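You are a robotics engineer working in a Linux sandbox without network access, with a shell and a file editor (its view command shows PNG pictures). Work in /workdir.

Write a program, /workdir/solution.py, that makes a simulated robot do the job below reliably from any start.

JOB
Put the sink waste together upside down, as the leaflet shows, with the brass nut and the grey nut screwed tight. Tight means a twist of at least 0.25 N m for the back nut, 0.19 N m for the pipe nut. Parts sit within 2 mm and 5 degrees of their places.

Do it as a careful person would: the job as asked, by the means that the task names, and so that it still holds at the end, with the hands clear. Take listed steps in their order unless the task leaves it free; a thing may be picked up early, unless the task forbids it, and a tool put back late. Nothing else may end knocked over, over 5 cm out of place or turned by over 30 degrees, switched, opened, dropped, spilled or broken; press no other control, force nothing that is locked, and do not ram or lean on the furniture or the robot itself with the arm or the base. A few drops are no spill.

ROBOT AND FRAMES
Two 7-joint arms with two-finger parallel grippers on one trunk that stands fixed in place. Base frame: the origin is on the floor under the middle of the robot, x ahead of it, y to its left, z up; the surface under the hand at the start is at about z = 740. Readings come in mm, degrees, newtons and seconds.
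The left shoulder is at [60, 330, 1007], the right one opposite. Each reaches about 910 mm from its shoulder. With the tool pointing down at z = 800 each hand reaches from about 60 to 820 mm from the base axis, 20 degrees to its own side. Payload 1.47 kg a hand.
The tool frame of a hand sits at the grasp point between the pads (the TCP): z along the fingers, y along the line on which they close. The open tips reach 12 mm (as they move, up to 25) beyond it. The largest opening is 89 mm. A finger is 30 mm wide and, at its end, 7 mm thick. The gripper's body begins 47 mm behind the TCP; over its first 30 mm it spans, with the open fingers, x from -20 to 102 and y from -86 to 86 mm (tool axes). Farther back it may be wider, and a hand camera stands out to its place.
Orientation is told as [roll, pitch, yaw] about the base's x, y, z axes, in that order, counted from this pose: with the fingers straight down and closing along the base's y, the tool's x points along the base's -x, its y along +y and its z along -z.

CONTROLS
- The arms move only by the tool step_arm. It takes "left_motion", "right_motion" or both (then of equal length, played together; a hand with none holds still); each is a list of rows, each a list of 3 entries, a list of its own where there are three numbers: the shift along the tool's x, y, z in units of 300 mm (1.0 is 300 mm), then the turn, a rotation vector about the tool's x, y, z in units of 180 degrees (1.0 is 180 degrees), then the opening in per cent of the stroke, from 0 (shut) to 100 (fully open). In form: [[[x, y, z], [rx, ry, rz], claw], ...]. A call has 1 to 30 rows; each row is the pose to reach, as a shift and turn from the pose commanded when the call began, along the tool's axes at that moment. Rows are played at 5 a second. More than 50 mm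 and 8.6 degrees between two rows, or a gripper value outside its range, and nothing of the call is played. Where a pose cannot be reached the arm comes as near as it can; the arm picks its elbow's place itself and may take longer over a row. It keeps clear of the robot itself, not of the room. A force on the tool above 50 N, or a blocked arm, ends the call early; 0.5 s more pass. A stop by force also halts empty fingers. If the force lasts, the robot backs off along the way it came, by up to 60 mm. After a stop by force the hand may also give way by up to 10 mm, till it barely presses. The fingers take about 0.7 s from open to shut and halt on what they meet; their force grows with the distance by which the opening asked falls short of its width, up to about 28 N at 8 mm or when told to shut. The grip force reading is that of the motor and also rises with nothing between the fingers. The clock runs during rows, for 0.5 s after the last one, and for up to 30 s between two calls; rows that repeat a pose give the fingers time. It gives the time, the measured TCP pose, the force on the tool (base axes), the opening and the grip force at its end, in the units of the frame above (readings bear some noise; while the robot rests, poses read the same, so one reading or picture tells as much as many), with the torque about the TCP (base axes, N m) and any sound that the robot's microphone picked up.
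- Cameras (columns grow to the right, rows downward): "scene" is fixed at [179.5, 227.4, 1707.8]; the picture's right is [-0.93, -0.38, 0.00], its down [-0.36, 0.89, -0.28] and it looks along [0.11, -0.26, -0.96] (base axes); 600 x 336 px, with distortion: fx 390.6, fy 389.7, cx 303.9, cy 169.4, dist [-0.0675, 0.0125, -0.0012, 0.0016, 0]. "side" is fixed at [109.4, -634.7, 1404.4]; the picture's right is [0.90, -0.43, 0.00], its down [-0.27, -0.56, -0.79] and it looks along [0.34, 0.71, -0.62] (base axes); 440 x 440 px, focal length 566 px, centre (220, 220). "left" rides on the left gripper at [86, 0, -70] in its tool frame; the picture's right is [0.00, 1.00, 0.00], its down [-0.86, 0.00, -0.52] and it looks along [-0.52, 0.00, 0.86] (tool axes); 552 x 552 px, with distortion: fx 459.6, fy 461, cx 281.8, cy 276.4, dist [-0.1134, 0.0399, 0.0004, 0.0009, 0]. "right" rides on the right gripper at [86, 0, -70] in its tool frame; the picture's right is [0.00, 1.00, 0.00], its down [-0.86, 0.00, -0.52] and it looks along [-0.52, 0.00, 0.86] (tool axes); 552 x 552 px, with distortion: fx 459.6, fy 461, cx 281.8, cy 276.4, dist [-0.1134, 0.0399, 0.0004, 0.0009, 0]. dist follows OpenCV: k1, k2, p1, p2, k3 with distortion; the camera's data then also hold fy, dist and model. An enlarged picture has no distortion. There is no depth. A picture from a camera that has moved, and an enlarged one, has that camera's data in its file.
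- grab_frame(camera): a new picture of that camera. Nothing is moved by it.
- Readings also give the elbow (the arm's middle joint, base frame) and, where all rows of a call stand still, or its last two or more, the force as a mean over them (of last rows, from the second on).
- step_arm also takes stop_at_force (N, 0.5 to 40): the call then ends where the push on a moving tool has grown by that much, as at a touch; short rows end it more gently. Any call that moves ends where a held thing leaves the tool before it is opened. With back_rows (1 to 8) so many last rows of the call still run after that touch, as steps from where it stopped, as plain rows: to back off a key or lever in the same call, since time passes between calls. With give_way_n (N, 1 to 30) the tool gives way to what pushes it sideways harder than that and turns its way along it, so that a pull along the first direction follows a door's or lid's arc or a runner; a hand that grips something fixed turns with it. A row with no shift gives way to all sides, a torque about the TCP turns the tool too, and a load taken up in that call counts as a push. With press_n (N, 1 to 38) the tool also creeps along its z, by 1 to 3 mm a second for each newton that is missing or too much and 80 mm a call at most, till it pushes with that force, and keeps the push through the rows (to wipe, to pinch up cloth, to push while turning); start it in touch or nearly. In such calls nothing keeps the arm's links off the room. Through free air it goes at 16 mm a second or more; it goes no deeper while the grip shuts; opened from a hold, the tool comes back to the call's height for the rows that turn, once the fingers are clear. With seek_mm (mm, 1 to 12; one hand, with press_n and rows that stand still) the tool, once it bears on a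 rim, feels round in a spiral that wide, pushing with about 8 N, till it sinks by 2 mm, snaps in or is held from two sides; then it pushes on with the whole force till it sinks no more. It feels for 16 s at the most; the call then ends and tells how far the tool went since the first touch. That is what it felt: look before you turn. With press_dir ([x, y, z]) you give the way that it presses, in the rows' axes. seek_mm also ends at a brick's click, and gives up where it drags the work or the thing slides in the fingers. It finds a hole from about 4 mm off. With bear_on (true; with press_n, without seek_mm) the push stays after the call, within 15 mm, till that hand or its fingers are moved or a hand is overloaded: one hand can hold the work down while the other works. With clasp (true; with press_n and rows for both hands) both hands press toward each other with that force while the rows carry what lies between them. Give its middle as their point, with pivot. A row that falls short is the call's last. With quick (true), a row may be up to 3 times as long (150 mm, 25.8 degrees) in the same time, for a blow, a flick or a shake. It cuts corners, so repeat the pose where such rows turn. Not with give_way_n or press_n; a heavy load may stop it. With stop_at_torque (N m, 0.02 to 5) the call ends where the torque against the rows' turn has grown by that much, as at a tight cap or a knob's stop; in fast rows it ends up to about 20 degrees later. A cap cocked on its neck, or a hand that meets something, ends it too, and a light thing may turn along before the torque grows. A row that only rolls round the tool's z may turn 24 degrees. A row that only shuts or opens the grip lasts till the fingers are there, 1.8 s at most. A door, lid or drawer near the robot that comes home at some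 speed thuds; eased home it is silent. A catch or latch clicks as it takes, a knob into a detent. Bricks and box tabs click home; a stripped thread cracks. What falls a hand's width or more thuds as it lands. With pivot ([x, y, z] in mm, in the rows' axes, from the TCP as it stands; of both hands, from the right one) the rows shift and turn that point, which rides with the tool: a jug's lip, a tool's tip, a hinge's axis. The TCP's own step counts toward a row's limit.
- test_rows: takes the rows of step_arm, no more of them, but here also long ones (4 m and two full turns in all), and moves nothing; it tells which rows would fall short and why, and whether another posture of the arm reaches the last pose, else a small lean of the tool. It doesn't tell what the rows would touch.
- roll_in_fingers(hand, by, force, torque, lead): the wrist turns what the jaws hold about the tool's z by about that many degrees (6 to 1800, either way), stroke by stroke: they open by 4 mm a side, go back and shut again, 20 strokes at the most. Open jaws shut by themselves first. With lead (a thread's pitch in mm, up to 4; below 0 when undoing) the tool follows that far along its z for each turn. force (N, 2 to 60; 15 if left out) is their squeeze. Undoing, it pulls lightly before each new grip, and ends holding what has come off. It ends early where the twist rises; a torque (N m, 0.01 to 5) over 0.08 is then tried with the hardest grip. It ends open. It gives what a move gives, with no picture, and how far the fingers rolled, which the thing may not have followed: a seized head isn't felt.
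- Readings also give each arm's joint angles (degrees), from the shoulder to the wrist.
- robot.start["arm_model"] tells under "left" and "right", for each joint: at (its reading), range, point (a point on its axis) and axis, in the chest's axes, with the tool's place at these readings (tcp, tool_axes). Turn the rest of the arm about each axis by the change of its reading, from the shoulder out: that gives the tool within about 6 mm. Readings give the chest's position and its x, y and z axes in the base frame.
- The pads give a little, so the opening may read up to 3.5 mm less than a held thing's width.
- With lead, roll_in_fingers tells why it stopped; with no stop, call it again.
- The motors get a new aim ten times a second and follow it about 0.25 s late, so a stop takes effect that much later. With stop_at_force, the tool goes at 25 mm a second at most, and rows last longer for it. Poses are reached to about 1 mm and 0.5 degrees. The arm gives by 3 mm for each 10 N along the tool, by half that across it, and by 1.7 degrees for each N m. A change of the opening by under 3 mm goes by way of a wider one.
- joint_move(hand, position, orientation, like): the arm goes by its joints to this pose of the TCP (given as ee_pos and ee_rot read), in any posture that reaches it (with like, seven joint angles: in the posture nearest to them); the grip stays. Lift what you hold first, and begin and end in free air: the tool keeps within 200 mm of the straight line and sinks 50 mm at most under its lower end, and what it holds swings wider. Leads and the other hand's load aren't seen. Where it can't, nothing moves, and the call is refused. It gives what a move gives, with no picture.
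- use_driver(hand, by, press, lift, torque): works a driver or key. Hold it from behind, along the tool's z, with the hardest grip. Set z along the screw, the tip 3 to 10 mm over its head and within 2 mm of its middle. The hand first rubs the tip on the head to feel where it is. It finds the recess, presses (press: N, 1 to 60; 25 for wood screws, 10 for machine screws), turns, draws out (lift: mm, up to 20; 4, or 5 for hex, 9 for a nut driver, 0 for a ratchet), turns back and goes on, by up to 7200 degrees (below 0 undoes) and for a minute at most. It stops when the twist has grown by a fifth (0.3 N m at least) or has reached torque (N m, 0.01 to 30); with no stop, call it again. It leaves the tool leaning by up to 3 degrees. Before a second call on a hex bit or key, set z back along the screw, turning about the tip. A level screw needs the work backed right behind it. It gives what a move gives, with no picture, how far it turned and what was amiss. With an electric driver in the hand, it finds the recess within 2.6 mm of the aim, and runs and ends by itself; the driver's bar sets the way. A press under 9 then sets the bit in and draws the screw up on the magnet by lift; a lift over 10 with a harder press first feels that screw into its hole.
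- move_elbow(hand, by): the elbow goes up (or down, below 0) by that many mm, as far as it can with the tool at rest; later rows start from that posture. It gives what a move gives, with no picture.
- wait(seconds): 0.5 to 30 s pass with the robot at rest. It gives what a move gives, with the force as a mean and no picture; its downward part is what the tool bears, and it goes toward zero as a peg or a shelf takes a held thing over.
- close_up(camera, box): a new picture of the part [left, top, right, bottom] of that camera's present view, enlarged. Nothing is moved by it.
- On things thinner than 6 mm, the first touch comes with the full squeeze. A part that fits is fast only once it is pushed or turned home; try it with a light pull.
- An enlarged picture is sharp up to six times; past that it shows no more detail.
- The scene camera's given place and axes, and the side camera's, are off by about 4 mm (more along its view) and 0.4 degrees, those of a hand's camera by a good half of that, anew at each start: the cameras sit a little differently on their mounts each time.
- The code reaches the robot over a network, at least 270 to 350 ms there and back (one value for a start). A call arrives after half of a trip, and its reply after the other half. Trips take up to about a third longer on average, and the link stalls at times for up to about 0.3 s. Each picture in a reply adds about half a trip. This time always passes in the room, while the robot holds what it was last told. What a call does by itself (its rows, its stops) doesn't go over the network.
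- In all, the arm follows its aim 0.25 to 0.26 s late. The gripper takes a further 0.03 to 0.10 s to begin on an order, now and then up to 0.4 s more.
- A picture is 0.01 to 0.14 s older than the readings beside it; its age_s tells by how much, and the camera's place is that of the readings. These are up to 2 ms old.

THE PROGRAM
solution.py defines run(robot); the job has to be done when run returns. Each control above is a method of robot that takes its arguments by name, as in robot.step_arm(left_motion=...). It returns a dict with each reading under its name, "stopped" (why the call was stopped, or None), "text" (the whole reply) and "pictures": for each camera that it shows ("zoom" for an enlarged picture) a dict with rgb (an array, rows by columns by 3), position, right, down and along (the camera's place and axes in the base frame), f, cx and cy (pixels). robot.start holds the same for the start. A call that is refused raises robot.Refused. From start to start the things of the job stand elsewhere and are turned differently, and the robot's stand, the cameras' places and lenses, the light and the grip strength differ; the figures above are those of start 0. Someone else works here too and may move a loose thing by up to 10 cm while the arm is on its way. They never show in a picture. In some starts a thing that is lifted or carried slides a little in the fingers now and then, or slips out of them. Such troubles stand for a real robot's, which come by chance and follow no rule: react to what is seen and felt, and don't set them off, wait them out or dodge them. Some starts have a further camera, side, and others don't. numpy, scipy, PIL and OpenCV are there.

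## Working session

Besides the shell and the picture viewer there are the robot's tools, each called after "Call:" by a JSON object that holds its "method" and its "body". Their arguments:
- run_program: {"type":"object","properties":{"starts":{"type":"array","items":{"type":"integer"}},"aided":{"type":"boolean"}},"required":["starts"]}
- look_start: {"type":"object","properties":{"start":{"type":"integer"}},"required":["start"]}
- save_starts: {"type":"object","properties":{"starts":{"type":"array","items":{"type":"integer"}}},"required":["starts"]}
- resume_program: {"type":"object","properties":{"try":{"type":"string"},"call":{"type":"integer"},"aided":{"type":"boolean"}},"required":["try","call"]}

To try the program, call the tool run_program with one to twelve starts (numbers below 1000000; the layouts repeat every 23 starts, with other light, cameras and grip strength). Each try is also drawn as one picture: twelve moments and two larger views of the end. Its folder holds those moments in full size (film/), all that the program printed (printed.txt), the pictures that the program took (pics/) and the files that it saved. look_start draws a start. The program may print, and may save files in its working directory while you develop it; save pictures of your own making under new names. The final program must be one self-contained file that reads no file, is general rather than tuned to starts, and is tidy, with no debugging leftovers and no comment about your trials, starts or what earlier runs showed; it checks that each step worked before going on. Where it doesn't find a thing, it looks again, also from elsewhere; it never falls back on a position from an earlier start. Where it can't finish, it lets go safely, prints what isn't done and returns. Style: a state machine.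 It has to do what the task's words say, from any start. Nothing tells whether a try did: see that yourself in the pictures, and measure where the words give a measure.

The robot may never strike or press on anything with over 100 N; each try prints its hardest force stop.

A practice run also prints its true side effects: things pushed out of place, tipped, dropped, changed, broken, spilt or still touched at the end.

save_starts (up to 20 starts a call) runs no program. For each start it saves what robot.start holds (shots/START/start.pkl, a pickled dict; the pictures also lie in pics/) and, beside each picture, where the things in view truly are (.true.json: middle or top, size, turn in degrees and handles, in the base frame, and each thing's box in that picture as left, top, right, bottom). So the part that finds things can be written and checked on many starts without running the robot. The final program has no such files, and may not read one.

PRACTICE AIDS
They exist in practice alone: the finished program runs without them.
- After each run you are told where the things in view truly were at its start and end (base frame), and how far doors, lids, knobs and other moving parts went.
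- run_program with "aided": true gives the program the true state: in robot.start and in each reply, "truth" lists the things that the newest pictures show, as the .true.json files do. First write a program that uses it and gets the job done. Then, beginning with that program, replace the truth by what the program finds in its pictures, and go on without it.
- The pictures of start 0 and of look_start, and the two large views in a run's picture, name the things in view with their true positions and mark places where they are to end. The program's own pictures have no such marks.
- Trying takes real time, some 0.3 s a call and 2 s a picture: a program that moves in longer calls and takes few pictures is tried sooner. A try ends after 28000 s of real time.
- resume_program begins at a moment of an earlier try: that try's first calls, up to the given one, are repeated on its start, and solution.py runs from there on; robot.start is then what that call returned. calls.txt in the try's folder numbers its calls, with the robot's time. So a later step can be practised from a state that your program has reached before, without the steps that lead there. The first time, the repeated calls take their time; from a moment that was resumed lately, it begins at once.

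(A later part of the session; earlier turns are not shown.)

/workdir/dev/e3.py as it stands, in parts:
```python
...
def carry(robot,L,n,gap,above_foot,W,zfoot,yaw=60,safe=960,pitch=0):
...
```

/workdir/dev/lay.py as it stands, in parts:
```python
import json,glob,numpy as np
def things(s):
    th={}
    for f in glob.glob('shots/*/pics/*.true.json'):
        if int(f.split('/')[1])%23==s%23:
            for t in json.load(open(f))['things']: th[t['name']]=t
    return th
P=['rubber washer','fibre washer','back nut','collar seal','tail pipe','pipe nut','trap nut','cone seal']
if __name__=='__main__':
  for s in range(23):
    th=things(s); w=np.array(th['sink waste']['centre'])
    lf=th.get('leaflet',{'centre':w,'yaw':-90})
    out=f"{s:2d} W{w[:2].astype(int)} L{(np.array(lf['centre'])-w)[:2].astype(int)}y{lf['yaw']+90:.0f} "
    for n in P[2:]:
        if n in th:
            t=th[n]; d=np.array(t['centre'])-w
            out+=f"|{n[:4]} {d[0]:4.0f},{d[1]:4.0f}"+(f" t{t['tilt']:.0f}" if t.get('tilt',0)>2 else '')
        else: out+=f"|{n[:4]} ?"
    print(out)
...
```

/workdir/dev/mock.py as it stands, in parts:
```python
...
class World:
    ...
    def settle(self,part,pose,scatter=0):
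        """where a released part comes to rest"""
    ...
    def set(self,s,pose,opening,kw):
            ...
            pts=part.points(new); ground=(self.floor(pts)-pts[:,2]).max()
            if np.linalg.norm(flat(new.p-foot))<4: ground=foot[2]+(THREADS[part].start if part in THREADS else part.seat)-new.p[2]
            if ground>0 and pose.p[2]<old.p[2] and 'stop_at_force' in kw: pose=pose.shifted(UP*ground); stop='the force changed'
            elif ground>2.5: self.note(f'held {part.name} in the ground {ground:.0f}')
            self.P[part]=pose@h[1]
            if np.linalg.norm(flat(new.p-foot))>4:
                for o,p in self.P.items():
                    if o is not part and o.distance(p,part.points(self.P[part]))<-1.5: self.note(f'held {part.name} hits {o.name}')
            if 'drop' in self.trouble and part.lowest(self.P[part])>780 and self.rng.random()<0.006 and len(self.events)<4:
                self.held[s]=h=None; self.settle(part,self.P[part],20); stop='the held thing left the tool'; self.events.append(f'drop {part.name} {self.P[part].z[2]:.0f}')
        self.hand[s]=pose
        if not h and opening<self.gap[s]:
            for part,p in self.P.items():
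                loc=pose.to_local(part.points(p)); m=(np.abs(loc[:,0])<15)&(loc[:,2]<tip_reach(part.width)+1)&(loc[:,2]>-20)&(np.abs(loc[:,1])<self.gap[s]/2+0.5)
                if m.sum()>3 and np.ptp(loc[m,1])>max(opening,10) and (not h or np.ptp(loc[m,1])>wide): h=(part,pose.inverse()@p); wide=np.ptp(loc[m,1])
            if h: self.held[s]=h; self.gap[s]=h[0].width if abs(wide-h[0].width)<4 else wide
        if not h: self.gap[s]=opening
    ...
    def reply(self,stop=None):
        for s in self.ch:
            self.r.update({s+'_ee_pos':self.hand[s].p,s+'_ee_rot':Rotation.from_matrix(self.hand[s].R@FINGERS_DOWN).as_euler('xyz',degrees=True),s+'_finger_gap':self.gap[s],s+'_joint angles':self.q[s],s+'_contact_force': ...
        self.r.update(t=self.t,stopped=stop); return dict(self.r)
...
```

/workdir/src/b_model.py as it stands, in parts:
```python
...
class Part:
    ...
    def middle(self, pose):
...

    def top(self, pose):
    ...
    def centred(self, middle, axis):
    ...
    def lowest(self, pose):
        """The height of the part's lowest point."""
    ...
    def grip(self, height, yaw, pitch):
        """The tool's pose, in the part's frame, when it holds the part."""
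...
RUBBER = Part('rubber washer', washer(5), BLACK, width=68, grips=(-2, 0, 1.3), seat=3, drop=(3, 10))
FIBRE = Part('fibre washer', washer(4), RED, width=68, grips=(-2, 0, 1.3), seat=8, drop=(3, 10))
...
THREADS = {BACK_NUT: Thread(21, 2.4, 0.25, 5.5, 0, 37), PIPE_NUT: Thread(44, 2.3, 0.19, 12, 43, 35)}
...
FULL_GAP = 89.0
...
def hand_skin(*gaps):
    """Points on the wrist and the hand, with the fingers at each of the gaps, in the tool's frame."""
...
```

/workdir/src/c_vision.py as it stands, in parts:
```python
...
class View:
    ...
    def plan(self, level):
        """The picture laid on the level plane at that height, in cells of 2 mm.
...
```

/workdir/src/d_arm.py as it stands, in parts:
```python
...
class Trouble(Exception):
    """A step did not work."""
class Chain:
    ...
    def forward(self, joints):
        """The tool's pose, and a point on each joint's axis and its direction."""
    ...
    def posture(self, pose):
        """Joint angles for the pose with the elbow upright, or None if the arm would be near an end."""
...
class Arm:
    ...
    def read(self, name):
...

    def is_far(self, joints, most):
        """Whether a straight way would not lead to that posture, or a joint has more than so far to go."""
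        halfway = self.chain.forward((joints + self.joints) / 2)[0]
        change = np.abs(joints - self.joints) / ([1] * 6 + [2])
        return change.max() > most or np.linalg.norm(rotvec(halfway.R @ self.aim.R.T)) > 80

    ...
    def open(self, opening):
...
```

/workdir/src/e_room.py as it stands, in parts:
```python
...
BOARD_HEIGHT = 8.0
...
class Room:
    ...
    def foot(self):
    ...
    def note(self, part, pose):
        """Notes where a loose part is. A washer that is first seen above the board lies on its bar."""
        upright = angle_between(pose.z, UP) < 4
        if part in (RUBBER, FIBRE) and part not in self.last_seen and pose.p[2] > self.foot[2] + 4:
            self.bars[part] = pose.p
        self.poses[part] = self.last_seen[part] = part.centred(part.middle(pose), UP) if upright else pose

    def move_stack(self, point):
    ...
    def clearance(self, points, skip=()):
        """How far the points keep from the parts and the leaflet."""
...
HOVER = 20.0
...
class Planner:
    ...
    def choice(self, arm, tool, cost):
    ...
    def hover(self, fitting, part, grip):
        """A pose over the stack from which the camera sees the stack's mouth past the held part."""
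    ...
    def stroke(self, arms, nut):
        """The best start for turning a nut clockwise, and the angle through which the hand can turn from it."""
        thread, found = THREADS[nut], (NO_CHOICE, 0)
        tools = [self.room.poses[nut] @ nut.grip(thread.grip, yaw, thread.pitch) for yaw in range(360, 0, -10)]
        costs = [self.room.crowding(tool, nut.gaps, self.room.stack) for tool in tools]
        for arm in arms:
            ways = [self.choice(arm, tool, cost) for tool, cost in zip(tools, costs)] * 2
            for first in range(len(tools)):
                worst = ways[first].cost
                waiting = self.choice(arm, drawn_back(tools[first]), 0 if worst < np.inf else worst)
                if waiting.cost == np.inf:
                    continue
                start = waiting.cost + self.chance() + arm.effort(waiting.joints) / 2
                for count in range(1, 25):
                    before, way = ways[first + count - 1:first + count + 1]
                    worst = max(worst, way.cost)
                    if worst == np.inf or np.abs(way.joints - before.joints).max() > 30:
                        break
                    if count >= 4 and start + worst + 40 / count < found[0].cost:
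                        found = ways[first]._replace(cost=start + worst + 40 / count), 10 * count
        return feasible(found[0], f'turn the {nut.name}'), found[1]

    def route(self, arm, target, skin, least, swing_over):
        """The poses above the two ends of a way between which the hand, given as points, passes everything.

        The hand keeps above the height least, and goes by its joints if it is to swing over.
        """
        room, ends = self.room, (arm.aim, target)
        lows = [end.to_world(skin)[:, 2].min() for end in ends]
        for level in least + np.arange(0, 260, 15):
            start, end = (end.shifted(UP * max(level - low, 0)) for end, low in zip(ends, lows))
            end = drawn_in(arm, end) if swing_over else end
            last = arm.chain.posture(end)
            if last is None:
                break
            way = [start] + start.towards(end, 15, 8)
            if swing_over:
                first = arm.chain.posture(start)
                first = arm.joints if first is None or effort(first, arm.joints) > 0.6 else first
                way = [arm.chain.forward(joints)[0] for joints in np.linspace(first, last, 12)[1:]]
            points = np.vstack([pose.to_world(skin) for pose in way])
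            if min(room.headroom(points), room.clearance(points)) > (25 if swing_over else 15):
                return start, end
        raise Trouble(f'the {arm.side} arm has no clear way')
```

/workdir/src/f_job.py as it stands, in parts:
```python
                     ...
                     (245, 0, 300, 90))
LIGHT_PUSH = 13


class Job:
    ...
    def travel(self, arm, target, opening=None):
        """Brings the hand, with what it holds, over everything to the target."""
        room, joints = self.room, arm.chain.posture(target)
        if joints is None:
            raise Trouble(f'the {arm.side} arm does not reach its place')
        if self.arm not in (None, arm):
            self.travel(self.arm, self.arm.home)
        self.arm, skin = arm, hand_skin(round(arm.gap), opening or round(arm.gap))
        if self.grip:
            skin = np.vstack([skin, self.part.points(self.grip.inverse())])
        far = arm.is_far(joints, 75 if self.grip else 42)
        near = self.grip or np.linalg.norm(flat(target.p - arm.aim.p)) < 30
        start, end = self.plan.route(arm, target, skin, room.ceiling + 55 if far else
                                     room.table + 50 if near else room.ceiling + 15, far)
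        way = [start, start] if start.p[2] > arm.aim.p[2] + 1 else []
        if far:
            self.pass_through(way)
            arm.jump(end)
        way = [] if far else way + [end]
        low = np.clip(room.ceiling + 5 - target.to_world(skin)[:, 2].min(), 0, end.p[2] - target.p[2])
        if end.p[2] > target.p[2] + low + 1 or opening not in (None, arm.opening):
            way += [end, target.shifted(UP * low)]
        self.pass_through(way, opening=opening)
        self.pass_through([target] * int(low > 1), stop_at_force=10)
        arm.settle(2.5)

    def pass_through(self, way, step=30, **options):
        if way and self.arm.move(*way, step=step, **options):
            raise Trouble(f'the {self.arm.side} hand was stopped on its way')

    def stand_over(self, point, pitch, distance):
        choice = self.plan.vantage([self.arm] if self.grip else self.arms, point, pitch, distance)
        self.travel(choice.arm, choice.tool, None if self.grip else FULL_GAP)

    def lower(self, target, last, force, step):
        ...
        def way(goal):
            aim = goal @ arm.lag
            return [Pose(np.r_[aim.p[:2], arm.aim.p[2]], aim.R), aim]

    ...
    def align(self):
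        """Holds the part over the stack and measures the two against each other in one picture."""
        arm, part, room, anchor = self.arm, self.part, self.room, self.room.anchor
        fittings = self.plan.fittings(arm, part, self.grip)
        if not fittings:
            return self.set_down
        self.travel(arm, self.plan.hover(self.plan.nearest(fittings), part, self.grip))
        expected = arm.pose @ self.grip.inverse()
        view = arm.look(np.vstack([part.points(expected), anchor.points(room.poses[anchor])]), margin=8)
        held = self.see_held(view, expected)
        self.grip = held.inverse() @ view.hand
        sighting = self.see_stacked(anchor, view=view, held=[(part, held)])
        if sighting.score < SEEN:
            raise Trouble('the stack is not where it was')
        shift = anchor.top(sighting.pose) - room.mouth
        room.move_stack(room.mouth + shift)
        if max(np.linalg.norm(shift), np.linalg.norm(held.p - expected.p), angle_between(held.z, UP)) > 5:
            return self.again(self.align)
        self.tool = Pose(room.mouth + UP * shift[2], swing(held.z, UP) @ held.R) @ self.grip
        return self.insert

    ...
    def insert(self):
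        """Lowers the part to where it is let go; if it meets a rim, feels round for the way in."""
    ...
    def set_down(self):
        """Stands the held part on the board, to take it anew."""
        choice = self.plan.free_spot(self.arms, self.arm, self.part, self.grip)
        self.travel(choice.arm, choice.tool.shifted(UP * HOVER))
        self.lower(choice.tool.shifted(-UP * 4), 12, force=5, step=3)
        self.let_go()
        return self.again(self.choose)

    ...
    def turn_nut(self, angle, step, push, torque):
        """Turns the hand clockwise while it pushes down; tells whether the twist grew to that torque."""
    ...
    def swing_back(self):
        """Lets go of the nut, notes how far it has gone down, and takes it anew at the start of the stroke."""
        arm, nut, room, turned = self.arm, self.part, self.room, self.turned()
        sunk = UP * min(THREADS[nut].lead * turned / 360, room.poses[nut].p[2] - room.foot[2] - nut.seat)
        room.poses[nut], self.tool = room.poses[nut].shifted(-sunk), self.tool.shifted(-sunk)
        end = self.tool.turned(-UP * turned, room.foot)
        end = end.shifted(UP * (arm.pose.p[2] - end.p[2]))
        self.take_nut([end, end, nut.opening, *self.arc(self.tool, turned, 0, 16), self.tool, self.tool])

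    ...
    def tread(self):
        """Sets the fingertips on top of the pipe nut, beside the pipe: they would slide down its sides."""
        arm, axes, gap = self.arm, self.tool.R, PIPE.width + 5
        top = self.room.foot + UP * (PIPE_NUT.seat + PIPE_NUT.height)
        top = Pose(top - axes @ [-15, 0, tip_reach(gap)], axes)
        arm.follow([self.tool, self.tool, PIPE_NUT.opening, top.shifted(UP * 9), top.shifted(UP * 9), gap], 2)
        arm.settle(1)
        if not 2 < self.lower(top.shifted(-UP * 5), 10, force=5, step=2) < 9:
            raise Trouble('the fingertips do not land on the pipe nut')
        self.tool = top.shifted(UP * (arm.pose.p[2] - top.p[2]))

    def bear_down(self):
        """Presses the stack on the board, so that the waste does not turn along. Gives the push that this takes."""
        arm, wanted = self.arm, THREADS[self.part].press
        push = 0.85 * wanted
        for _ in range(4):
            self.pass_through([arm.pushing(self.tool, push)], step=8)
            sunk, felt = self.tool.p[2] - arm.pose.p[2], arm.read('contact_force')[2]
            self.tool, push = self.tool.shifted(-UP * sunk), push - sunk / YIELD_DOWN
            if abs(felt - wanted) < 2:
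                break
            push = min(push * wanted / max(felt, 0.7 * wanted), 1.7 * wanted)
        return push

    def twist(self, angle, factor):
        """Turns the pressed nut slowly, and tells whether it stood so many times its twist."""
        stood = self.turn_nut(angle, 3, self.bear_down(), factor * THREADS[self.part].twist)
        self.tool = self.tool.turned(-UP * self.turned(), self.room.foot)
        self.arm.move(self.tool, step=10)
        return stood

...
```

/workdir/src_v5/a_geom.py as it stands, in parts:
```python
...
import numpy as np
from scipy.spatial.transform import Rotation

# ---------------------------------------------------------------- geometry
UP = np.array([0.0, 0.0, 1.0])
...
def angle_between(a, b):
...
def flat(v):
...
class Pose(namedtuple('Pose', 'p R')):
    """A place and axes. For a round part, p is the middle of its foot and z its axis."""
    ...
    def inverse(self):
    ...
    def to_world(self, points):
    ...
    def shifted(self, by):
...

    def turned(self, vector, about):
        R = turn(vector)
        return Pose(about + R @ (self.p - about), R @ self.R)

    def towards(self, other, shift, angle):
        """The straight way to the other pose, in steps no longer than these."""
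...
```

```bash
cd /workdir; grep -n "STATE tighten" -A14 runs/034_start118/printed.txt | cut -c1-250 | head -120
```

```text
159:STATE tighten back nut t371.2 cpu84
160-      l step_3 t372.7 [581.6, -109.0, 783.6] [0.0, 0.0, -110.0] F [2.6, -1.8, 17.3] T [-0.09, -0.19, -0.01] g 61.9 27.4 q [39, 54, 1, 64, -1, 60, 110]   
161-      l step_3 t374.1 [581.5, -108.9, 783.5] [0.1, 0.0, -110.0] F [5.0, -2.1, 24.1] T [-0.08, -0.23, 0.04] g 61.9 27.9 q [39, 54, 1, 64, -1, 60, 110]   
162-      l step_3 t376.1 [581.2, -108.6, 783.6] [0.0, 0.0, -109.9] F [0.3, 0.8, 1.0] T [0.0, -0.05, 0.0] g 61.9 28.0 q [39, 54, 1, 65, -1, 60, 110] STOP3 the arm was blocked  
163-Setback: the left hand was stopped on its way
164-STATE recover back nut t376.1 cpu84
165-      l step_3 t377.7 [581.4, -108.7, 782.7] [0.0, -0.1, -109.9] F [-0.3, 0.0, -0.03] T [-0.01, 0.01, 0.0] g 78.7 0.0 q [39, 54, 1, 65, -1, 60, 110]   
166-STATE find_stack back nut t377.7 cpu84
167-      l step_15 t382.1 [547.9, -126.2, 972.7] [0.2, 31.0, -149.8] F [-0.05, 0.08, 0.11] T [-0.02, 0.03, -0.01] g 88.6 0.1 q [55, 36, -4, 70, -29, 70, 91]   
168-    SEE v50 back nut 0.80 [ 582.3 -107.5  767.9] tilt 0.0 
169-STATE check back nut t382.1 cpu85
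170-      l step_10 t387.1 [582.2, -95.7, 868.0] [-0.2, 0.0, -90.1] F [0.8, 0.3, -1.0] T [0.02, 0.0, -0.01] g 88.6 0.0 q [41, 47, -3, 64, 2, 68, 127]   
171-STATE check_nut back nut t387.1 cpu86
172-    SEE v51 back nut 0.81 [ 582.3 -107.4  767.9] tilt 0.0 
173-STATE reach_nut back nut t387.1 cpu86
--
184:STATE tighten back nut t407.5 cpu87
185-      l step_3 t409.0 [580.5, -106.6, 783.4] [-0.1, -0.1, -130.0] F [0.6, 0.2, 16.9] T [-0.37, -0.42, 0.05] g 61.9 27.7 q [38, 54, 3, 65, -2, 60, 91]   
186-      l step_2 t410.3 [580.4, -106.4, 783.4] [0.0, 0.0, -130.0] F [4.0, -2.7, 21.6] T [0.12, 0.14, -0.07] g 61.9 27.7 q [38, 54, 3, 66, -2, 59, 91]   
187-      l step_3 t411.7 [580.3, -106.4, 783.3] [0.0, -0.1, -130.0] F [2.8, -0.8, 35.8] T [0.11, 0.07, 0.06] g 61.9 27.9 q [38, 54, 3, 65, -2, 59, 91]   
188-      l step_11 t414.4 [580.4, -105.6, 783.5] [0.0, 0.0, -139.7] F [-0.2, 0.8, 0.9] T [-0.07, -0.07, -0.01] g 61.9 28.3 q [37, 54, 4, 66, -4, 59, 82] STOP6 TORQUE  torque=0.50
189-      l step_2 t415.6 [582.3, -107.5, 783.5] [0.0, 0.1, -139.7] F [-1.0, 1.4, 1.4] T [-0.09, -0.12, -0.02] g 61.9 28.3 q [37, 54, 4, 65, -4, 60, 82]   
190-      l step_4 t417.2 [581.5, -107.4, 783.4] [0.0, 0.1, -139.6] F [4.3, -4.0, 12.6] T [0.29, 0.23, -0.02] g 61.9 28.1 q [37, 54, 4, 65, -4, 60, 82]   
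191-      l step_3 t418.7 [581.2, -107.2, 783.3] [0.0, -0.1, -139.6] F [2.8, -0.1, 28.8] T [-0.39, -0.39, -0.1] g 61.9 27.7 q [37, 54, 4, 65, -4, 60, 82]   
192-      l step_3 t420.6 [580.6, -106.8, 783.6] [0.0, -0.1, -139.6] F [-1.9, 2.1, 2.5] T [-0.07, -0.06, -0.01] g 61.9 28.4 q [37, 54, 4, 65, -4, 60, 82] STOP3 the arm was blocked  
193-Setback: the left hand was stopped on its way
194-STATE recover back nut t420.6 cpu87
195-      l step_3 t422.2 [581.3, -107.1, 782.7] [0.0, -0.1, -139.6] F [0.02, 0.24, 0.52] T [-0.02, 0.01, 0.0] g 77.2 0.2 q [37, 54, 4, 65, -4, 60, 82]   
196-STATE find_stack back nut t422.2 cpu87
197-      l step_15 t426.6 [528.2, -105.9, 972.7] [-0.1, 30.8, -179.9] F [-0.23, -0.28, -0.01] T [-0.03, -0.01, -0.01] g 88.8 0.0 q [47, 19, 1, 99, -33, 45, 69]   
198-    SEE v54 back nut 0.80 [ 582.  -106.7  767.5] tilt 0.0 
--
215:STATE tighten back nut t453.3 cpu90
216-      l step_3 t454.8 [581.4, -107.8, 783.7] [0.0, 0.0, -120.2] F [2.8, -3.6, 16.0] T [0.02, 0.08, -0.02] g 61.6 27.7 q [40, 54, 0, 65, 0, 60, 99]   
217-      l step_2 t456.0 [581.0, -107.5, 783.6] [0.0, 0.0, -120.2] F [2.0, -1.3, 24.0] T [-0.29, -0.54, 0.01] g 61.6 27.4 q [40, 54, 0, 65, 0, 60, 99]   
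218-      l step_3 t457.9 [580.5, -107.0, 783.4] [0.0, 0.0, -120.2] F [-0.4, 0.8, 1.3] T [-0.04, -0.02, 0.0] g 61.6 27.7 q [40, 54, 0, 65, 0, 59, 99] STOP3 the arm was blocked  
219-Setback: the left hand was stopped on its way
220-STATE recover back nut t457.9 cpu90
221-      l step_3 t459.6 [581.7, -107.7, 783.1] [0.0, 0.0, -120.2] F [-0.19, 0.15, 0.31] T [-0.01, -0.02, 0.0] g 78.4 0.1 q [40, 54, 0, 65, 0, 60, 99]   
222-STATE find_stack back nut t459.6 cpu90
223-      l step_17 t464.4 [540.5, -104.0, 972.4] [0.1, 31.0, 180.0] F [0.04, -0.39, -0.15] T [-0.02, 0.01, 0.04] g 88.7 0.0 q [49, 20, -2, 98, -31, 44, 67]   
224-    SEE v58 back nut 0.81 [ 582.  -106.9  767.7] tilt 0.0 
225-STATE check back nut t464.4 cpu91
226-      l joint0 t470.4 [575.6, -117.6, 908.9] [0.0, -0.1, 59.9] F [-0.1, -0.3, -0.5] T [-0.01, 0.0, 0.02] g 88.7 0.0 q [39, 49, 2, 54, -1, 76, -78]   
227-      l step_4 t472.1 [575.6, -116.6, 868.0] [0.0, -0.1, 59.9] F [-0.8, 0.0, -0.8] T [0.0, 0.0, -0.02] g 88.7 0.1 q [39, 49, 2, 60, -2, 70, -78]   
228-STATE check_nut back nut t472.1 cpu92
229-    SEE v59 back nut 0.78 [ 581.3 -107.   767.4] tilt 0.0 
--
244:STATE tighten back nut t500.9 cpu93
245-      l step_3 t502.4 [581.3, -107.4, 783.5] [0.0, -0.3, -89.9] F [4.5, -2.3, 15.8] T [-0.01, -0.09, -0.04] g 61.6 27.6 q [41, 54, -2, 65, 2, 59, 128]   
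246-      l step_2 t503.6 [581.2, -107.3, 783.4] [0.1, -0.4, -89.9] F [3.1, -2.4, 24.4] T [0.02, 0.14, -0.01] g 61.6 28.5 q [41, 54, -2, 66, 2, 59, 128]   
247-      l step_3 t505.5 [580.8, -106.9, 783.4] [0.0, -0.3, -89.8] F [1.0, 0.0, 0.1] T [-0.03, 0.03, 0.03] g 61.6 28.3 q [41, 54, -2, 66, 2, 59, 128] STOP3 the arm was blocked  
248-Setback: the left hand was stopped on its way
249-STATE recover back nut t505.5 cpu93
250-      l step_3 t507.1 [581.1, -107.1, 783.4] [0.0, -0.4, -89.8] F [-0.05, 0.11, 0.53] T [0.02, 0.03, 0.01] g 78.0 0.0 q [41, 54, -2, 66, 2, 59, 128]   
251-STATE find_stack back nut t507.1 cpu93
252-      l step_16 t511.9 [563.8, -114.9, 972.6] [0.3, 30.8, -149.8] F [-0.11, 0.04, 0.24] T [0.02, -0.01, -0.04] g 88.9 0.1 q [54, 36, -6, 70, -28, 69, 89]   
253-    SEE v62 back nut 0.79 [ 582.  -105.8  767.9] tilt 0.0 
254-STATE check back nut t511.9 cpu95
255-      l step_10 t516.9 [581.3, -93.6, 867.5] [0.0, -0.2, -90.1] F [1.0, 1.0, -0.4] T [-0.01, -0.02, 0.0] g 88.9 0.0 q [41, 46, -4, 65, 3, 67, 127]   
256-STATE check_nut back nut t516.9 cpu95
257-    SEE v63 back nut 0.80 [ 581.9 -105.9  767.7] tilt 0.0 
258-STATE reach_nut back nut t516.9 cpu95
--
271:STATE tighten back nut t552.3 cpu96
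272-      l step_3 t553.8 [581.3, -105.3, 783.4] [0.1, -0.1, -100.1] F [2.8, -2.8, 18.9] T [0.09, 0.5, -0.11] g 62.1 27.9 q [40, 54, -1, 66, 1, 59, 119]   
273-      l step_3 t555.2 [581.0, -105.0, 783.4] [0.0, -0.1, -100.1] F [2.6, -2.3, 24.3] T [-0.02, 0.15, 0.2] g 62.1 27.9 q [40, 54, -1, 66, 1, 59, 118]   
274-      l step_3 t557.2 [580.9, -104.9, 783.5] [0.0, 0.1, -100.1] F [0.6, 0.7, 1.0] T [0.0, 0.14, -0.04] g 62.1 28.0 q [41, 54, -1, 66, 1, 59, 118] STOP3 the arm was blocked  
275-Setback: the left hand was stopped on its way
276-STATE recover back nut t557.2 cpu96
277-      l step_3 t559.2 [580.9, -104.9, 783.5] [0.0, 0.0, -100.1] F [0.17, 0.02, 0.13] T [0.02, 0.0, 0.04] g 78.6 0.1 q [41, 54, -1, 66, 1, 59, 118]   
278-STATE find_stack back nut t559.2 cpu96
279-      l step_7 t561.8 [581.8, -106.0, 911.5] [0.0, 0.0, -100.1] F [-0.26, 0.21, 0.3] T [0.0, -0.03, -0.02] g 78.6 0.2 q [41, 48, -2, 55, 1, 76, 119]   
280-      l joint0 t564.6 [517.6, -106.5, 972.5] [0.1, 31.1, 150.1] F [-0.1, -1.0, 0.6] T [0.01, 0.06, 0.0] g 78.6 0.1 q [43, 13, 1, 111, -18, 26, 28]   
281-      l step_4 t566.4 [517.4, -106.4, 972.9] [0.1, 31.1, 150.1] F [-0.11, 0.37, -0.15] T [0.0, 0.02, -0.03] g 88.5 0.1 q [43, 13, 1, 111, -18, 26, 28]   
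282-    SEE v66 back nut 0.79 [ 581.8 -104.3  767.8] tilt 0.0 
283-STATE check back nut t566.4 cpu98
284-      l joint0 t570.9 [588.5, -93.4, 908.3] [0.0, -0.1, -119.8] F [1.2, -0.1, -0.4] T [0.02, -0.02, 0.01] g 88.5 0.1 q [39, 47, 0, 57, 0, 75, 98]   
285-      l step_4 t572.6 [588.0, -94.4, 868.6] [0.0, -0.1, -120.0] F [0.6, 0.2, -0.7] T [0.02, 0.01, -0.04] g 88.5 0.0 q [39, 48, 0, 62, 0, 69, 98]   
--
299:STATE tighten back nut t592.5 cpu99
300-      l step_3 t594.0 [581.4, -104.7, 784.2] [0.2, 0.1, -120.2] F [4.0, -4.4, 15.2] T [-0.11, -0.23, -0.02] g 60.9 28.3 q [40, 53, -1, 66, 1, 59, 99]   
301-      l step_3 t595.4 [581.3, -104.6, 783.7] [0.0, 0.2, -120.2] F [3.9, -3.7, 22.1] T [-0.4, -0.44, 0.03] g 60.9 27.3 q [40, 54, -1, 66, 1, 59, 99]   
302-      l step_3 t597.3 [580.1, -103.3, 783.7] [0.0, 0.1, -120.3] F [-0.3, 0.8, 0.2] T [-0.02, 0.07, -0.02] g 60.9 27.7 q [40, 53, -1, 67, 1, 59, 98] STOP3 the arm was blocked  
303-Setback: the left hand was stopped on its way
304-STATE recover back nut t597.3 cpu99
305-      l step_3 t599.0 [580.0, -103.7, 782.6] [0.0, 0.1, -120.3] F [-0.07, 0.02, 0.09] T [0.01, 0.03, -0.05] g 77.6 0.1 q [40, 53, -1, 67, 1, 59, 98]   
306-STATE find_stack back nut t599.0 cpu99
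307-      l step_17 t603.7 [543.7, -54.6, 972.1] [-0.1, 30.7, 179.8] F [-0.16, 0.16, -0.18] T [0.0, 0.02, 0.01] g 88.2 0.1 q [46, 14, -3, 106, -31, 40, 64]   
308-    SEE v70 back nut 0.82 [ 581.6 -102.1  767.3] tilt 0.0 
309-STATE check back nut t603.7 cpu100
310-      l step_13 t609.2 [582.0, -90.0, 868.4] [-0.2, 0.2, -90.0] F [-0.2, -0.6, -0.3] T [-0.02, 0.01, 0.01] g 88.2 0.1 q [42, 46, -6, 65, 4, 68, 126]   
311-STATE check_nut back nut t609.2 cpu101
312-    SEE v71 back nut 0.83 [ 581.2 -101.9  767.9] tilt 0.0 
313-STATE reach_nut back nut t609.2 cpu101
--
324:STATE tighten back nut t638.5 cpu102
325-      l step_3 t640.0 [581.0, -102.3, 783.6] [0.0, 0.1, -109.8] F [2.2, -2.4, 15.2] T [-0.43, -0.75, 0.08] g 61.5 27.9 q [42, 53, -4, 66, 4, 59, 108]   
326-      l step_3 t641.5 [580.3, -101.6, 783.4] [0.0, 0.0, -109.8] F [0.1, -0.6, 28.1] T [-0.31, -0.54, -0.03] g 61.5 27.8 q [42, 53, -4, 67, 4, 59, 107]   
327-      l step_3 t642.9 [580.2, -101.5, 783.4] [0.0, 0.1, -109.8] F [0.9, 0.8, 35.9] T [-0.31, -0.5, 0.0] g 61.5 27.7 q [42, 53, -4, 67, 4, 59, 107]   
328-      l step_11 t647.5 [580.7, -101.2, 783.5] [0.0, 0.1, -139.0] F [3.3, -1.6, 32.6] T [-0.53, -0.41, 0.21] g 61.5 28.1 q [39, 53, 0, 67, 0, 59, 81]   torque=0.50
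329-      l step_5 t649.3 [581.8, -103.1, 783.6] [0.0, 0.1, -139.0] F [0.0, 0.7, 0.3] T [-0.05, -0.11, 0.03] g 61.5 27.9 q [39, 53, 0, 66, 0, 59, 81]   
330-      l step_4 t650.9 [580.6, -102.8, 783.6] [0.0, 0.1, -139.1] F [-0.8, 0.3, 21.8] T [-0.39, -0.29, 0.0] g 61.5 28.2 q [39, 53, 0, 67, 0, 59, 81]   
331-      l step_3 t652.4 [580.1, -102.3, 783.5] [0.0, -0.1, -139.0] F [1.5, -1.4, 28.0] T [0.63, 0.43, -0.06] g 61.5 28.1 q [39, 53, 0, 67, 0, 59, 81]   
332-      l step_3 t653.9 [579.8, -102.1, 783.2] [0.0, -0.1, -138.9] F [0.6, 1.3, 41.8] T [-0.05, -0.01, 0.31] g 61.5 27.1 q [39, 53, 0, 67, 0, 59, 81]   
333-      l step_2 t655.2 [579.8, -102.1, 783.2] [0.0, 0.1, -138.9] F [-1.7, 2.9, 38.3] T [-0.1, -0.01, 0.17] g 61.5 27.9 q [39, 53, 0, 67, 0, 59, 81]   
334-      l step_6 t656.5 [579.0, -102.2, 783.4] [0.0, 0.2, -139.9] F [-1.4, 0.9, 2.1] T [0.14, 0.1, 0.06] g 61.5 28.0 q [39, 53, 0, 67, 0, 58, 80] STOP2 TORQUE  torque=0.31
335-      l step_2 t657.7 [582.5, -103.3, 783.5] [0.0, 0.1, -139.9] F [-1.9, 0.5, 3.9] T [0.23, 0.22, 0.0] g 61.5 28.1 q [39, 54, 0, 66, 0, 59, 80]   
336-      l step_4 t659.6 [582.6, -102.3, 785.8] [0.0, 0.2, -139.8] F [1.2, -0.6, 0.0] T [0.02, 0.02, 0.01] g 78.1 0.2 q [39, 53, 0, 66, 0, 59, 80]   
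337-STATE check back nut t659.6 cpu102
338-      l step_14 t663.7 [583.2, -89.3, 868.1] [0.0, 0.1, -89.8] F [0.13, -0.07, 0.08] T [-0.03, 0.02, 0.0] g 89.0 0.0 q [44, 46, -8, 65, 6, 68, 125]   
--
456:STATE tighten pipe nut t947.8 cpu127
457-      r step_8 t951.0 [579.0, -103.7, 846.1] [-0.1, 43.0, 160.0] F [0.11, -0.13, 0.14] T [0.05, 0.02, -0.04] g 36.7 0.0 q [49, 19, -20, 123, -71, 26, 114]   
458-      r step_3 t952.5 [580.2, -101.6, 845.1] [-0.2, 43.0, 160.0] F [0.01, 0.18, -0.14] T [-0.02, -0.04, -0.01] g 36.7 0.0 q [49, 20, -20, 122, -71, 26, 114]   
459-      r step_3 t953.9 [580.0, -102.0, 841.6] [-0.2, 43.0, 160.0] F [-0.3, 0.4, 0.6] T [0.0, -0.02, 0.01] g 36.7 0.1 q [49, 20, -20, 122, -72, 26, 115]   
460-      r step_8 t956.0 [579.7, -101.5, 837.7] [0.4, 43.1, 159.9] F [0.4, 0.0, 0.6] T [-0.01, 0.01, -0.04] g 36.7 0.1 q [49, 21, -20, 122, -71, 27, 115] STOP6 TOUCH  _force=5.00
461-      r step_4 t957.6 [579.8, -102.3, 837.3] [-0.3, 43.3, 159.8] F [5.5, 1.2, 22.2] T [0.0, -0.3, 0.01] g 37.5 2.2 q [49, 21, -21, 122, -73, 26, 116]   
462-      r step_3 t959.0 [579.6, -102.5, 837.2] [-0.5, 43.5, 159.6] F [7.1, 0.3, 32.7] T [-0.1, -0.32, 0.09] g 37.5 2.7 q [49, 21, -21, 122, -73, 26, 117]   
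463-      r step_2 t960.3 [579.5, -102.5, 837.1] [-0.4, 43.6, 159.7] F [7.4, 1.7, 34.5] T [-0.01, -0.41, 0.1] g 37.8 3.7 q [49, 21, -21, 122, -73, 26, 117]   
```

```bash
cd /workdir; grep -n "STATE tighten back" -A13 runs/034_start114/printed.txt | cut -c1-230 | head -70; grep -c "STATE tighten" runs/034*/printed.txt
```

```text
160:STATE tighten back nut t383.5 cpu94
161-      r step_3 t385.0 [431.6, 36.3, 783.8] [0.0, 0.0, -29.8] F [-1.2, -2.3, 23.8] T [0.44, -0.2, -0.1] g 61.4 26.9 q [43, 25, 1, 116, 0, 38, -105]   
162-      r step_2 t386.2 [431.5, 36.3, 783.6] [0.0, -0.1, -29.7] F [-0.8, -0.6, 34.9] T [-0.68, 0.32, 0.05] g 61.4 26.7 q [43, 25, 1, 116, -1, 38, -105]   
163-      r step_2 t387.5 [431.5, 36.4, 783.6] [0.0, -0.2, -29.8] F [-2.9, -2.3, 38.7] T [-0.59, 0.32, -0.13] g 61.4 26.8 q [43, 25, 1, 116, -1, 38, -104]   
164-      r step_11 t391.8 [431.2, 36.9, 783.5] [0.0, 0.0, -58.8] F [-1.3, -2.6, 37.0] T [-0.02, 0.03, 0.46] g 61.3 27.4 q [48, 25, -3, 116, 2, 38, -78]   torque=0.50
165-      r step_4 t394.3 [432.9, 38.1, 786.3] [0.0, -0.1, -58.6] F [-0.6, -0.2, 0.8] T [-0.01, -0.02, 0.04] g 61.3 26.1 q [47, 25, -3, 115, 2, 39, -78]   
166-      r step_4 t395.9 [431.5, 37.3, 783.6] [0.0, 0.0, -58.6] F [2.1, 0.9, 21.1] T [-0.39, 0.45, 0.06] g 61.3 26.4 q [49, 25, -4, 116, 3, 38, -79]   
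167-      r step_3 t397.4 [431.4, 37.2, 783.5] [0.0, -0.1, -58.7] F [-2.2, -4.1, 37.8] T [-0.25, 0.22, 0.1] g 61.3 26.8 q [49, 25, -4, 116, 3, 38, -79]   
168-      r step_6 t400.3 [430.6, 37.9, 783.4] [-0.1, 0.2, -72.9] F [-1.0, 0.2, 36.1] T [-0.17, 0.3, 0.48] g 61.3 26.5 q [51, 25, -7, 116, 5, 38, -66]   torque=0.31
169-      r step_4 t402.0 [431.9, 37.8, 784.3] [0.0, 0.0, -73.0] F [-0.5, -0.4, 0.0] T [-0.02, -0.02, -0.02] g 61.3 25.9 q [51, 25, -6, 116, 4, 38, -65]   
170-      r step_4 t404.7 [432.5, 36.9, 787.6] [0.0, 0.0, -72.7] F [0.8, 0.3, -0.4] T [0.02, 0.02, -0.01] g 78.3 0.0 q [51, 24, -6, 116, 4, 39, -66]   
171-STATE check back nut t404.7 cpu95
172-      r step_9 t407.8 [424.6, 47.0, 871.0] [0.2, 0.1, -59.8] F [-0.32, -0.07, 0.21] T [-0.02, 0.02, 0.02] g 88.8 0.1 q [50, 16, -4, 112, 1, 50, -75]   
173-STATE check_nut back nut t407.8 cpu95
--
186:STATE tighten back nut t428.6 cpu96
187-      r step_3 t430.1 [430.8, 38.4, 783.7] [0.0, 0.3, -30.3] F [-0.8, -1.3, 21.0] T [0.3, -0.2, -0.07] g 60.7 27.3 q [45, 25, 0, 116, 0, 38, -105]   
188-      r step_2 t431.4 [430.7, 38.2, 783.6] [0.0, 0.1, -30.1] F [-2.4, -3.1, 29.8] T [0.75, -0.42, 0.04] g 60.7 27.3 q [45, 25, 0, 116, 0, 38, -105]   
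189-      r step_2 t432.8 [430.8, 38.2, 783.5] [0.0, 0.1, -30.1] F [-2.1, -1.5, 40.4] T [-0.7, 0.38, 0.11] g 60.7 27.5 q [45, 25, 0, 116, 0, 38, -105]   
190-      r step_2 t434.1 [430.8, 38.2, 783.5] [0.0, 0.1, -30.1] F [-2.4, -4.1, 35.8] T [0.74, -0.44, 0.11] g 60.7 26.9 q [45, 25, 0, 116, 0, 38, -105]   
191-      r step_11 t438.0 [431.7, 39.7, 783.6] [0.0, 0.1, -59.2] F [-0.2, 1.5, 31.3] T [0.41, -0.69, 0.13] g 60.7 26.4 q [49, 25, -5, 115, 3, 38, -78]   torque=0.50
192-      r step_4 t439.6 [432.0, 37.4, 783.6] [0.0, 0.1, -59.4] F [-0.9, -0.3, 1.5] T [0.03, -0.06, -0.03] g 60.7 27.0 q [49, 25, -5, 116, 3, 38, -78]   
193-      r step_4 t441.3 [432.3, 37.3, 783.6] [0.0, 0.1, -59.5] F [-2.9, -1.5, 27.6] T [0.27, -0.57, -0.05] g 60.7 26.5 q [51, 25, -7, 116, 5, 38, -79]   
194-      r step_2 t442.7 [432.2, 37.4, 783.5] [0.0, -0.1, -59.6] F [1.1, -2.1, 36.9] T [-0.47, 0.74, 0.1] g 60.7 27.5 q [51, 25, -7, 115, 4, 38, -79]   
195-      r step_6 t444.1 [432.0, 37.3, 783.6] [0.0, -0.1, -61.6] F [-1.6, -1.4, 0.3] T [0.0, -0.07, 0.0] g 60.7 27.0 q [51, 25, -7, 116, 4, 38, -77] STOP3 the force on the tool passed its limit at 50 N (the readings are from afte
196-      r step_2 t445.4 [432.1, 37.7, 783.6] [0.0, -0.1, -61.5] F [-1.4, -0.8, 1.9] T [-0.07, 0.16, -0.03] g 60.7 27.5 q [51, 25, -7, 116, 4, 38, -77]   
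197-      r step_4 t447.3 [431.8, 37.4, 785.9] [0.0, -0.1, -61.5] F [-0.3, -0.5, -0.4] T [0.0, 0.01, 0.01] g 77.6 0.0 q [51, 25, -7, 116, 4, 39, -77]   
198-STATE check back nut t447.3 cpu96
199-      r step_9 t450.5 [426.1, 49.1, 869.9] [0.0, 0.1, -60.0] F [-0.25, 0.09, 0.05] T [0.01, 0.01, 0.0] g 88.1 0.2 q [51, 17, -6, 112, 2, 51, -75]   
--
213:STATE tighten back nut t471.7 cpu98
214-      r step_3 t473.2 [432.0, 37.9, 783.5] [0.1, 0.2, -30.3] F [1.5, 3.9, 19.0] T [-0.04, 0.03, -0.03] g 62.0 26.5 q [45, 25, -1, 116, 1, 38, -106]   
215-      r step_2 t474.5 [432.0, 37.9, 783.4] [0.1, 0.2, -30.3] F [-3.0, -1.2, 31.0] T [-0.2, 0.12, -0.03] g 62.0 26.6 q [45, 25, -1, 116, 1, 38, -105]   
216-      r step_2 t475.7 [432.0, 38.0, 783.3] [0.0, 0.0, -30.3] F [-2.4, -1.6, 36.7] T [-0.07, 0.07, 0.0] g 62.0 26.9 q [45, 25, -1, 116, 1, 38, -105]   
217-      r step_11 t480.5 [432.2, 38.3, 783.3] [0.0, 0.0, -59.3] F [1.4, 0.0, 34.3] T [-0.54, 0.79, 0.33] g 61.6 26.9 q [50, 25, -6, 115, 4, 38, -79]   torque=0.50
218-      r step_4 t482.9 [432.0, 38.9, 784.1] [0.0, 0.1, -59.7] F [0.1, 0.2, 0.1] T [0.0, 0.0, -0.01] g 61.6 25.5 q [52, 25, -7, 115, 5, 38, -79]   
219-      r step_4 t484.6 [432.3, 38.9, 783.6] [0.0, 0.1, -59.7] F [0.5, -1.2, 22.0] T [0.36, -0.45, -0.07] g 61.6 25.9 q [52, 25, -7, 115, 5, 38, -79]   
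220-      r step_3 t486.1 [432.4, 38.8, 783.5] [-0.1, 0.0, -59.7] F [-6.1, -5.2, 39.0] T [0.18, -0.46, 0.06] g 61.6 26.4 q [51, 25, -7, 115, 5, 39, -79]   
221-      r step_2 t487.4 [432.4, 38.8, 783.5] [-0.1, 0.0, -59.7] F [-3.1, -2.4, 33.3] T [0.44, -0.72, -0.04] g 61.6 26.8 q [51, 25, -7, 115, 5, 39, -79]   
222-      r step_2 t488.8 [432.4, 38.8, 783.5] [0.0, 0.0, -59.8] F [-2.9, -2.8, 39.8] T [-0.23, 0.12, 0.11] g 61.6 26.9 q [51, 25, -7, 115, 5, 38, -79]   
223-      r step_6 t491.7 [432.8, 39.0, 783.5] [0.0, 0.2, -73.8] F [-0.1, -2.5, 34.1] T [-0.35, 0.73, 0.37] g 61.6 26.9 q [54, 25, -9, 115, 7, 38, -66]   torque=0.31
224-      r step_4 t493.3 [433.1, 38.8, 785.3] [0.0, 0.1, -74.3] F [0.1, 0.2, 0.3] T [0.0, 0.03, 0.04] g 61.6 26.1 q [53, 25, -9, 115, 6, 39, -65]   
225-      r step_4 t496.0 [433.1, 38.0, 787.8] [0.0, 0.1, -74.0] F [-0.2, 0.6, 0.6] T [0.0, -0.03, -0.01] g 78.0 0.1 q [53, 25, -9, 115, 6, 39, -66]   
226-STATE check back nut t496.0 cpu99
--
241:STATE tighten back nut t519.8 cpu100
242-      r step_3 t521.3 [433.8, 38.7, 783.5] [0.0, 0.2, -30.2] F [1.4, 0.9, 19.5] T [0.46, -0.22, -0.05] g 62.1 27.2 q [46, 25, -2, 115, 1, 39, -106]   
243-      r step_2 t522.7 [433.5, 38.3, 783.4] [0.0, 0.2, -30.2] F [-4.5, -4.1, 32.8] T [0.33, -0.08, -0.09] g 62.1 27.1 q [46, 25, -2, 115, 1, 38, -106]   
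244-      r step_2 t524.1 [433.5, 38.3, 783.4] [0.0, 0.1, -30.2] F [0.0, -0.7, 31.7] T [-0.02, 0.05, 0.17] g 62.1 26.7 q [46, 25, -2, 115, 1, 38, -106]   
245-      r step_2 t525.3 [433.5, 38.3, 783.3] [0.0, 0.1, -30.2] F [-0.3, -1.2, 41.6] T [-0.5, 0.25, 0.07] g 62.1 26.9 q [46, 25, -2, 115, 1, 38, -106]   
246-      r step_11 t526.9 [433.0, 38.0, 783.5] [0.0, 0.0, -34.1] F [-0.3, 0.5, -0.5] T [-0.11, 0.03, 0.05] g 61.4 26.6 q [46, 25, -2, 115, 1, 38, -102] STOP3 TORQUE  torque=0.50
247-      r step_2 t528.9 [434.4, 39.0, 783.6] [0.0, 0.0, -34.0] F [-0.9, 1.8, 2.8] T [-0.16, 0.03, -0.02] g 61.4 26.9 q [46, 25, -2, 115, 1, 38, -102]   
248-      r step_4 t530.6 [434.7, 38.8, 783.4] [0.1, 0.0, -34.1] F [-0.5, 2.3, 31.7] T [-0.61, 0.41, 0.01] g 61.4 26.7 q [46, 25, -2, 115, 1, 38, -102]   
249-      r step_2 t531.9 [434.7, 38.8, 783.4] [0.0, -0.1, -34.1] F [0.6, 2.7, 33.3] T [-0.33, 0.28, 0.13] g 61.4 26.8 q [46, 25, -2, 115, 1, 38, -102]   
250-      r step_2 t533.2 [434.7, 38.8, 783.3] [0.0, -0.2, -34.2] F [-2.6, -0.4, 43.0] T [-0.73, 0.54, -0.16] g 61.4 26.6 q [46, 25, -2, 115, 1, 38, -102]   
251-      r step_2 t534.5 [434.7, 38.8, 783.4] [0.0, -0.1, -34.2] F [0.3, 1.9, 34.0] T [-0.65, 0.39, 0.01] g 61.4 27.4 q [46, 25, -2, 115, 1, 38, -102]   
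252-      r step_6 t535.7 [434.5, 37.1, 783.5] [0.0, -0.2, -34.7] F [-0.2, -0.4, 2.0] T [-0.05, 0.04, -0.08] g 61.4 26.7 q [46, 25, -1, 115, 1, 38, -101] STOP2 TORQUE  torque=0.31
253-      r step_2 t537.1 [434.5, 39.6, 783.7] [0.0, -0.3, -34.6] F [-0.4, -1.7, 1.0] T [0.07, 0.01, -0.03] g 61.4 26.8 q [46, 25, -1, 115, 0, 38, -101]   
254-      r step_4 t539.8 [434.3, 39.7, 786.8] [0.0, -0.3, -34.6] F [0.3, 0.0, -0.2] T [0.01, 0.0, -0.01] g 77.9 0.0 q [46, 25, -1, 115, 0, 39, -101]   
runs/034_start108/printed.txt:2
runs/034_start109/printed.txt:2
runs/034_start110/printed.txt:2
runs/034_start111/printed.txt:2
runs/034_start112/printed.txt:3
runs/034_start113/printed.txt:1
runs/034_start114/printed.txt:5
runs/034_start115/printed.txt:2
runs/034_start116/printed.txt:2
runs/034_start117/printed.txt:2
runs/034_start118/printed.txt:8
runs/034_start119/printed.txt:2
```

```bash
cd /workdir; cp -r src src_v6; python - <<'E'
import sys; sys.path.insert(0,'dev'); from ed import *
sub(A,"from scipy.spatial.transform import Rotation\n","from scipy.ndimage import maximum_filter1d\nfrom scipy.spatial.transform import Rotation\n")
sub(A,"""    def turned(self, vector, about):""","""    def at_height(self, z):
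        return Pose(np.r_[self.p[:2], z], self.R)

    def turned(self, vector, about):""")
# note: washers lying flat
sub(E_,'''        """Notes where a loose part is. A washer that is first seen above the board lies on its bar."""
        upright = angle_between(pose.z, UP) < 4
        if part in (RUBBER, FIBRE) and part not in self.last_seen and pose.p[2] > self.foot[2] + 4:
            self.bars[part] = pose.p
        self.poses[part] = self.last_seen[part] = part.centred(part.middle(pose), UP) if upright else pose
''','''        """Notes where a loose part is. A washer lies flat on the board or the table, or at first on its bar."""
        upright, washer = angle_between(pose.z, UP) < 4, part in (RUBBER, FIBRE)
        pose = part.centred(part.middle(pose), UP) if upright else pose
        if washer and pose.p[2] > self.foot[2] + 4:
            if part not in self.last_seen:
                self.bars[part] = pose.p
        elif washer and upright:
            pose = pose.at_height(self.foot[2] if pose.p[2] > self.table + BOARD_HEIGHT / 2 else self.table)
        self.poses[part] = self.last_seen[part] = pose
''')
sub(E_,'''        raise Trouble(f'the {arm.side} arm has no clear way')
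''','''        raise Trouble(f'the {arm.side} arm has no clear way')

    def low_route(self, arm, target, skin):
        """A way for a hand and its load, given as points, that is no higher than it must be: a part may slip."""
        room, start = self.room, arm.aim
        thirds = zip(np.linspace(start.p, target.p, 4), np.linspace(arm.joints, arm.chain.posture(target), 4))
        corners = [start, *[Pose(p, arm.chain.forward(joints)[0].R) for p, joints in thirds][1:3], target]
        way, heights = sum((a.towards(b, 18, 7) for a, b in zip(corners, corners[1:])), [start, start]), []
        for pose in way:
            points = pose.to_world(skin)
            rises = room.table + 40 - points[:, 2].min() + np.arange(0, 240, 8)
            rise = next((rise for rise in rises if room.clearance(points + UP * rise) > 12), None)
            if rise is None:
                raise Trouble(f'the {arm.side} arm has no clear way')
            heights.append(pose.p[2] + rise)
        heights = np.r_[start.p[2], maximum_filter1d(heights, 3), target.p[2]]
        heights = np.minimum(np.maximum.accumulate(heights), np.maximum.accumulate(heights[::-1])[::-1])
        return [pose.at_height(z) for pose, z in zip(way, heights[1:])]
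''')
sub(F,'''        """Brings the hand, with what it holds, over everything to the target."""
''','''        """Brings the empty hand over everything to the target."""
''')
sub(F,'''        if self.grip:
            skin = np.vstack([skin, self.part.points(self.grip.inverse())])
        far = arm.is_far(joints, 75 if self.grip else 42)
        near = self.grip or np.linalg.norm(flat(target.p - arm.aim.p)) < 30
''','''        far, near = arm.is_far(joints), np.linalg.norm(flat(target.p - arm.aim.p)) < 30
''')
sub(F,'''    def pass_through(self, way''','''    def carry(self, target):
        """Brings the hand with the part that it holds to the target."""
        arm, part = self.arm, self.part
        if arm.chain.posture(target) is None:
            raise Trouble(f'the {arm.side} arm does not reach its place')
        way = self.plan.low_route(arm, target, np.vstack([hand_skin(part.width), part.points(self.grip.inverse())]))
        self.pass_through(way)
        self.pass_through([target] * int(way[-1].p[2] > target.p[2]), stop_at_force=10)
        arm.settle(2.5)

    def pass_through(self, way''')
sub(F,'''        self.travel(choice.arm, choice.tool, None if self.grip else FULL_GAP)
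''','''        if self.grip:
            self.carry(choice.tool)
        else:
            self.travel(choice.arm, choice.tool, FULL_GAP)
''')
sub(F,"self.travel(arm, self.plan.hover(","self.carry(self.plan.hover(")
sub(F,"self.travel(choice.arm, choice.tool.shifted(UP * HOVER))","self.carry(choice.tool.shifted(UP * HOVER))")
sub(F,"[Pose(np.r_[aim.p[:2], arm.aim.p[2]], aim.R), aim]","[aim.at_height(arm.aim.p[2]), aim]")
sub(F,'''        end = self.tool.turned(-UP * turned, room.foot)
        end = end.shifted(UP * (arm.pose.p[2] - end.p[2]))
''','''        end = self.tool.turned(-UP * turned, room.foot).at_height(arm.pose.p[2])
''')
sub(F,"self.tool = top.shifted(UP * (arm.pose.p[2] - top.p[2]))","self.tool = top.at_height(arm.pose.p[2])")
sub(D,'''    def is_far(self, joints, most):
        """Whether a straight way would not lead to that posture, or a joint has more than so far to go."""''','''    def is_far(self, joints):
        """Whether a straight way would not lead to that posture, or a joint has far to go."""''')
sub(D,"change.max() > most or","change.max() > 42 or")
# pressing
sub(F,'''step=8)
            sunk, felt = self.tool.p[2] - arm.pose.p[2], arm.read('contact_force')[2]''','''step=8, rest=3)
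            sunk, felt = self.tool.p[2] - arm.pose.p[2], arm.read('mean force')[2]''')
sub(F,'''            if abs(felt - wanted) < 2:
                break
            push = min(push * wanted / max(felt, 0.7 * wanted), 1.7 * wanted)''','''            if abs(felt - wanted) < 2 or push > MOST_PUSH - 2:
                break
            push = min(push * wanted / max(felt, 0.7 * wanted), MOST_PUSH)''')
sub(F,"LIGHT_PUSH = 13\n","LIGHT_PUSH, MOST_PUSH = 13, 56\n")
sub(F,'''        stood = self.turn_nut(angle, 3, self.bear_down(), factor * THREADS[self.part].twist)
''','''        torque = factor * THREADS[self.part].twist
        stood = self.turn_nut(angle, 3, self.bear_down(), torque) or self.arm.read('wrist_torque')[2] > torque + 0.05
''')
sub(E_,'''            ways = [self.choice(arm, tool, cost) for tool, cost in zip(tools, costs)] * 2
''','''            stretch = max(np.linalg.norm(flat(self.room.foot - arm.chain.shoulder)) - 560, 0) / 30
            ways = [self.choice(arm, tool, cost + stretch) for tool, cost in zip(tools, costs)] * 2
''')
s=open('dev/mock.py').read()
s=s.replace("s+'_contact_force':UP*getattr(self,'force',0)}","s+'_contact_force':UP*getattr(self,'force',0),s+'_mean force':UP*getattr(self,'force',0),s+'_wrist_torque':UP*0}")
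s=s.replace("part.lowest(self.P[part])>780 and self.rng.random()<0.006","part.lowest(self.P[part])>775 and self.rng.random()<0.006")
open('dev/mock.py','w').write(s)
E
grep -n "mean force" runs/034_start118/calls.txt | head -2; export OMP_NUM_THREADS=1; time python dev/mock.py 0:8
```

```text
== 0 L0 ok t634 cpu50 approaches 8 setdowns 0  
== 1 L1 ok t619 cpu43 approaches 9 setdowns 0  
== 2 L2 ok t627 cpu39 approaches 8 setdowns 0  
== 3 L3 ok t631 cpu44 approaches 8 setdowns 0  
== 4 L4 ok t623 cpu37 approaches 8 setdowns 0  
== 5 L5 ok t620 cpu44 approaches 8 setdowns 0  
== 6 L6 ok t636 cpu45 approaches 8 setdowns 0  
== 7 L7 ok t634 cpu43 approaches 8 setdowns 0  
real	3m4.018s
user	5m39.864s
sys	0m0.611s
```

```bash
cd /workdir; export OMP_NUM_THREADS=1; time python dev/mock.py -t drop,move,wedge 0:23 > /tmp/m/drop2.txt; cat /tmp/m/drop2.txt | cut -c1-260
```

```text
Still running in the background as job /tmp/bash_jobs.1000/aab3c4966234 (pid 9411).
```

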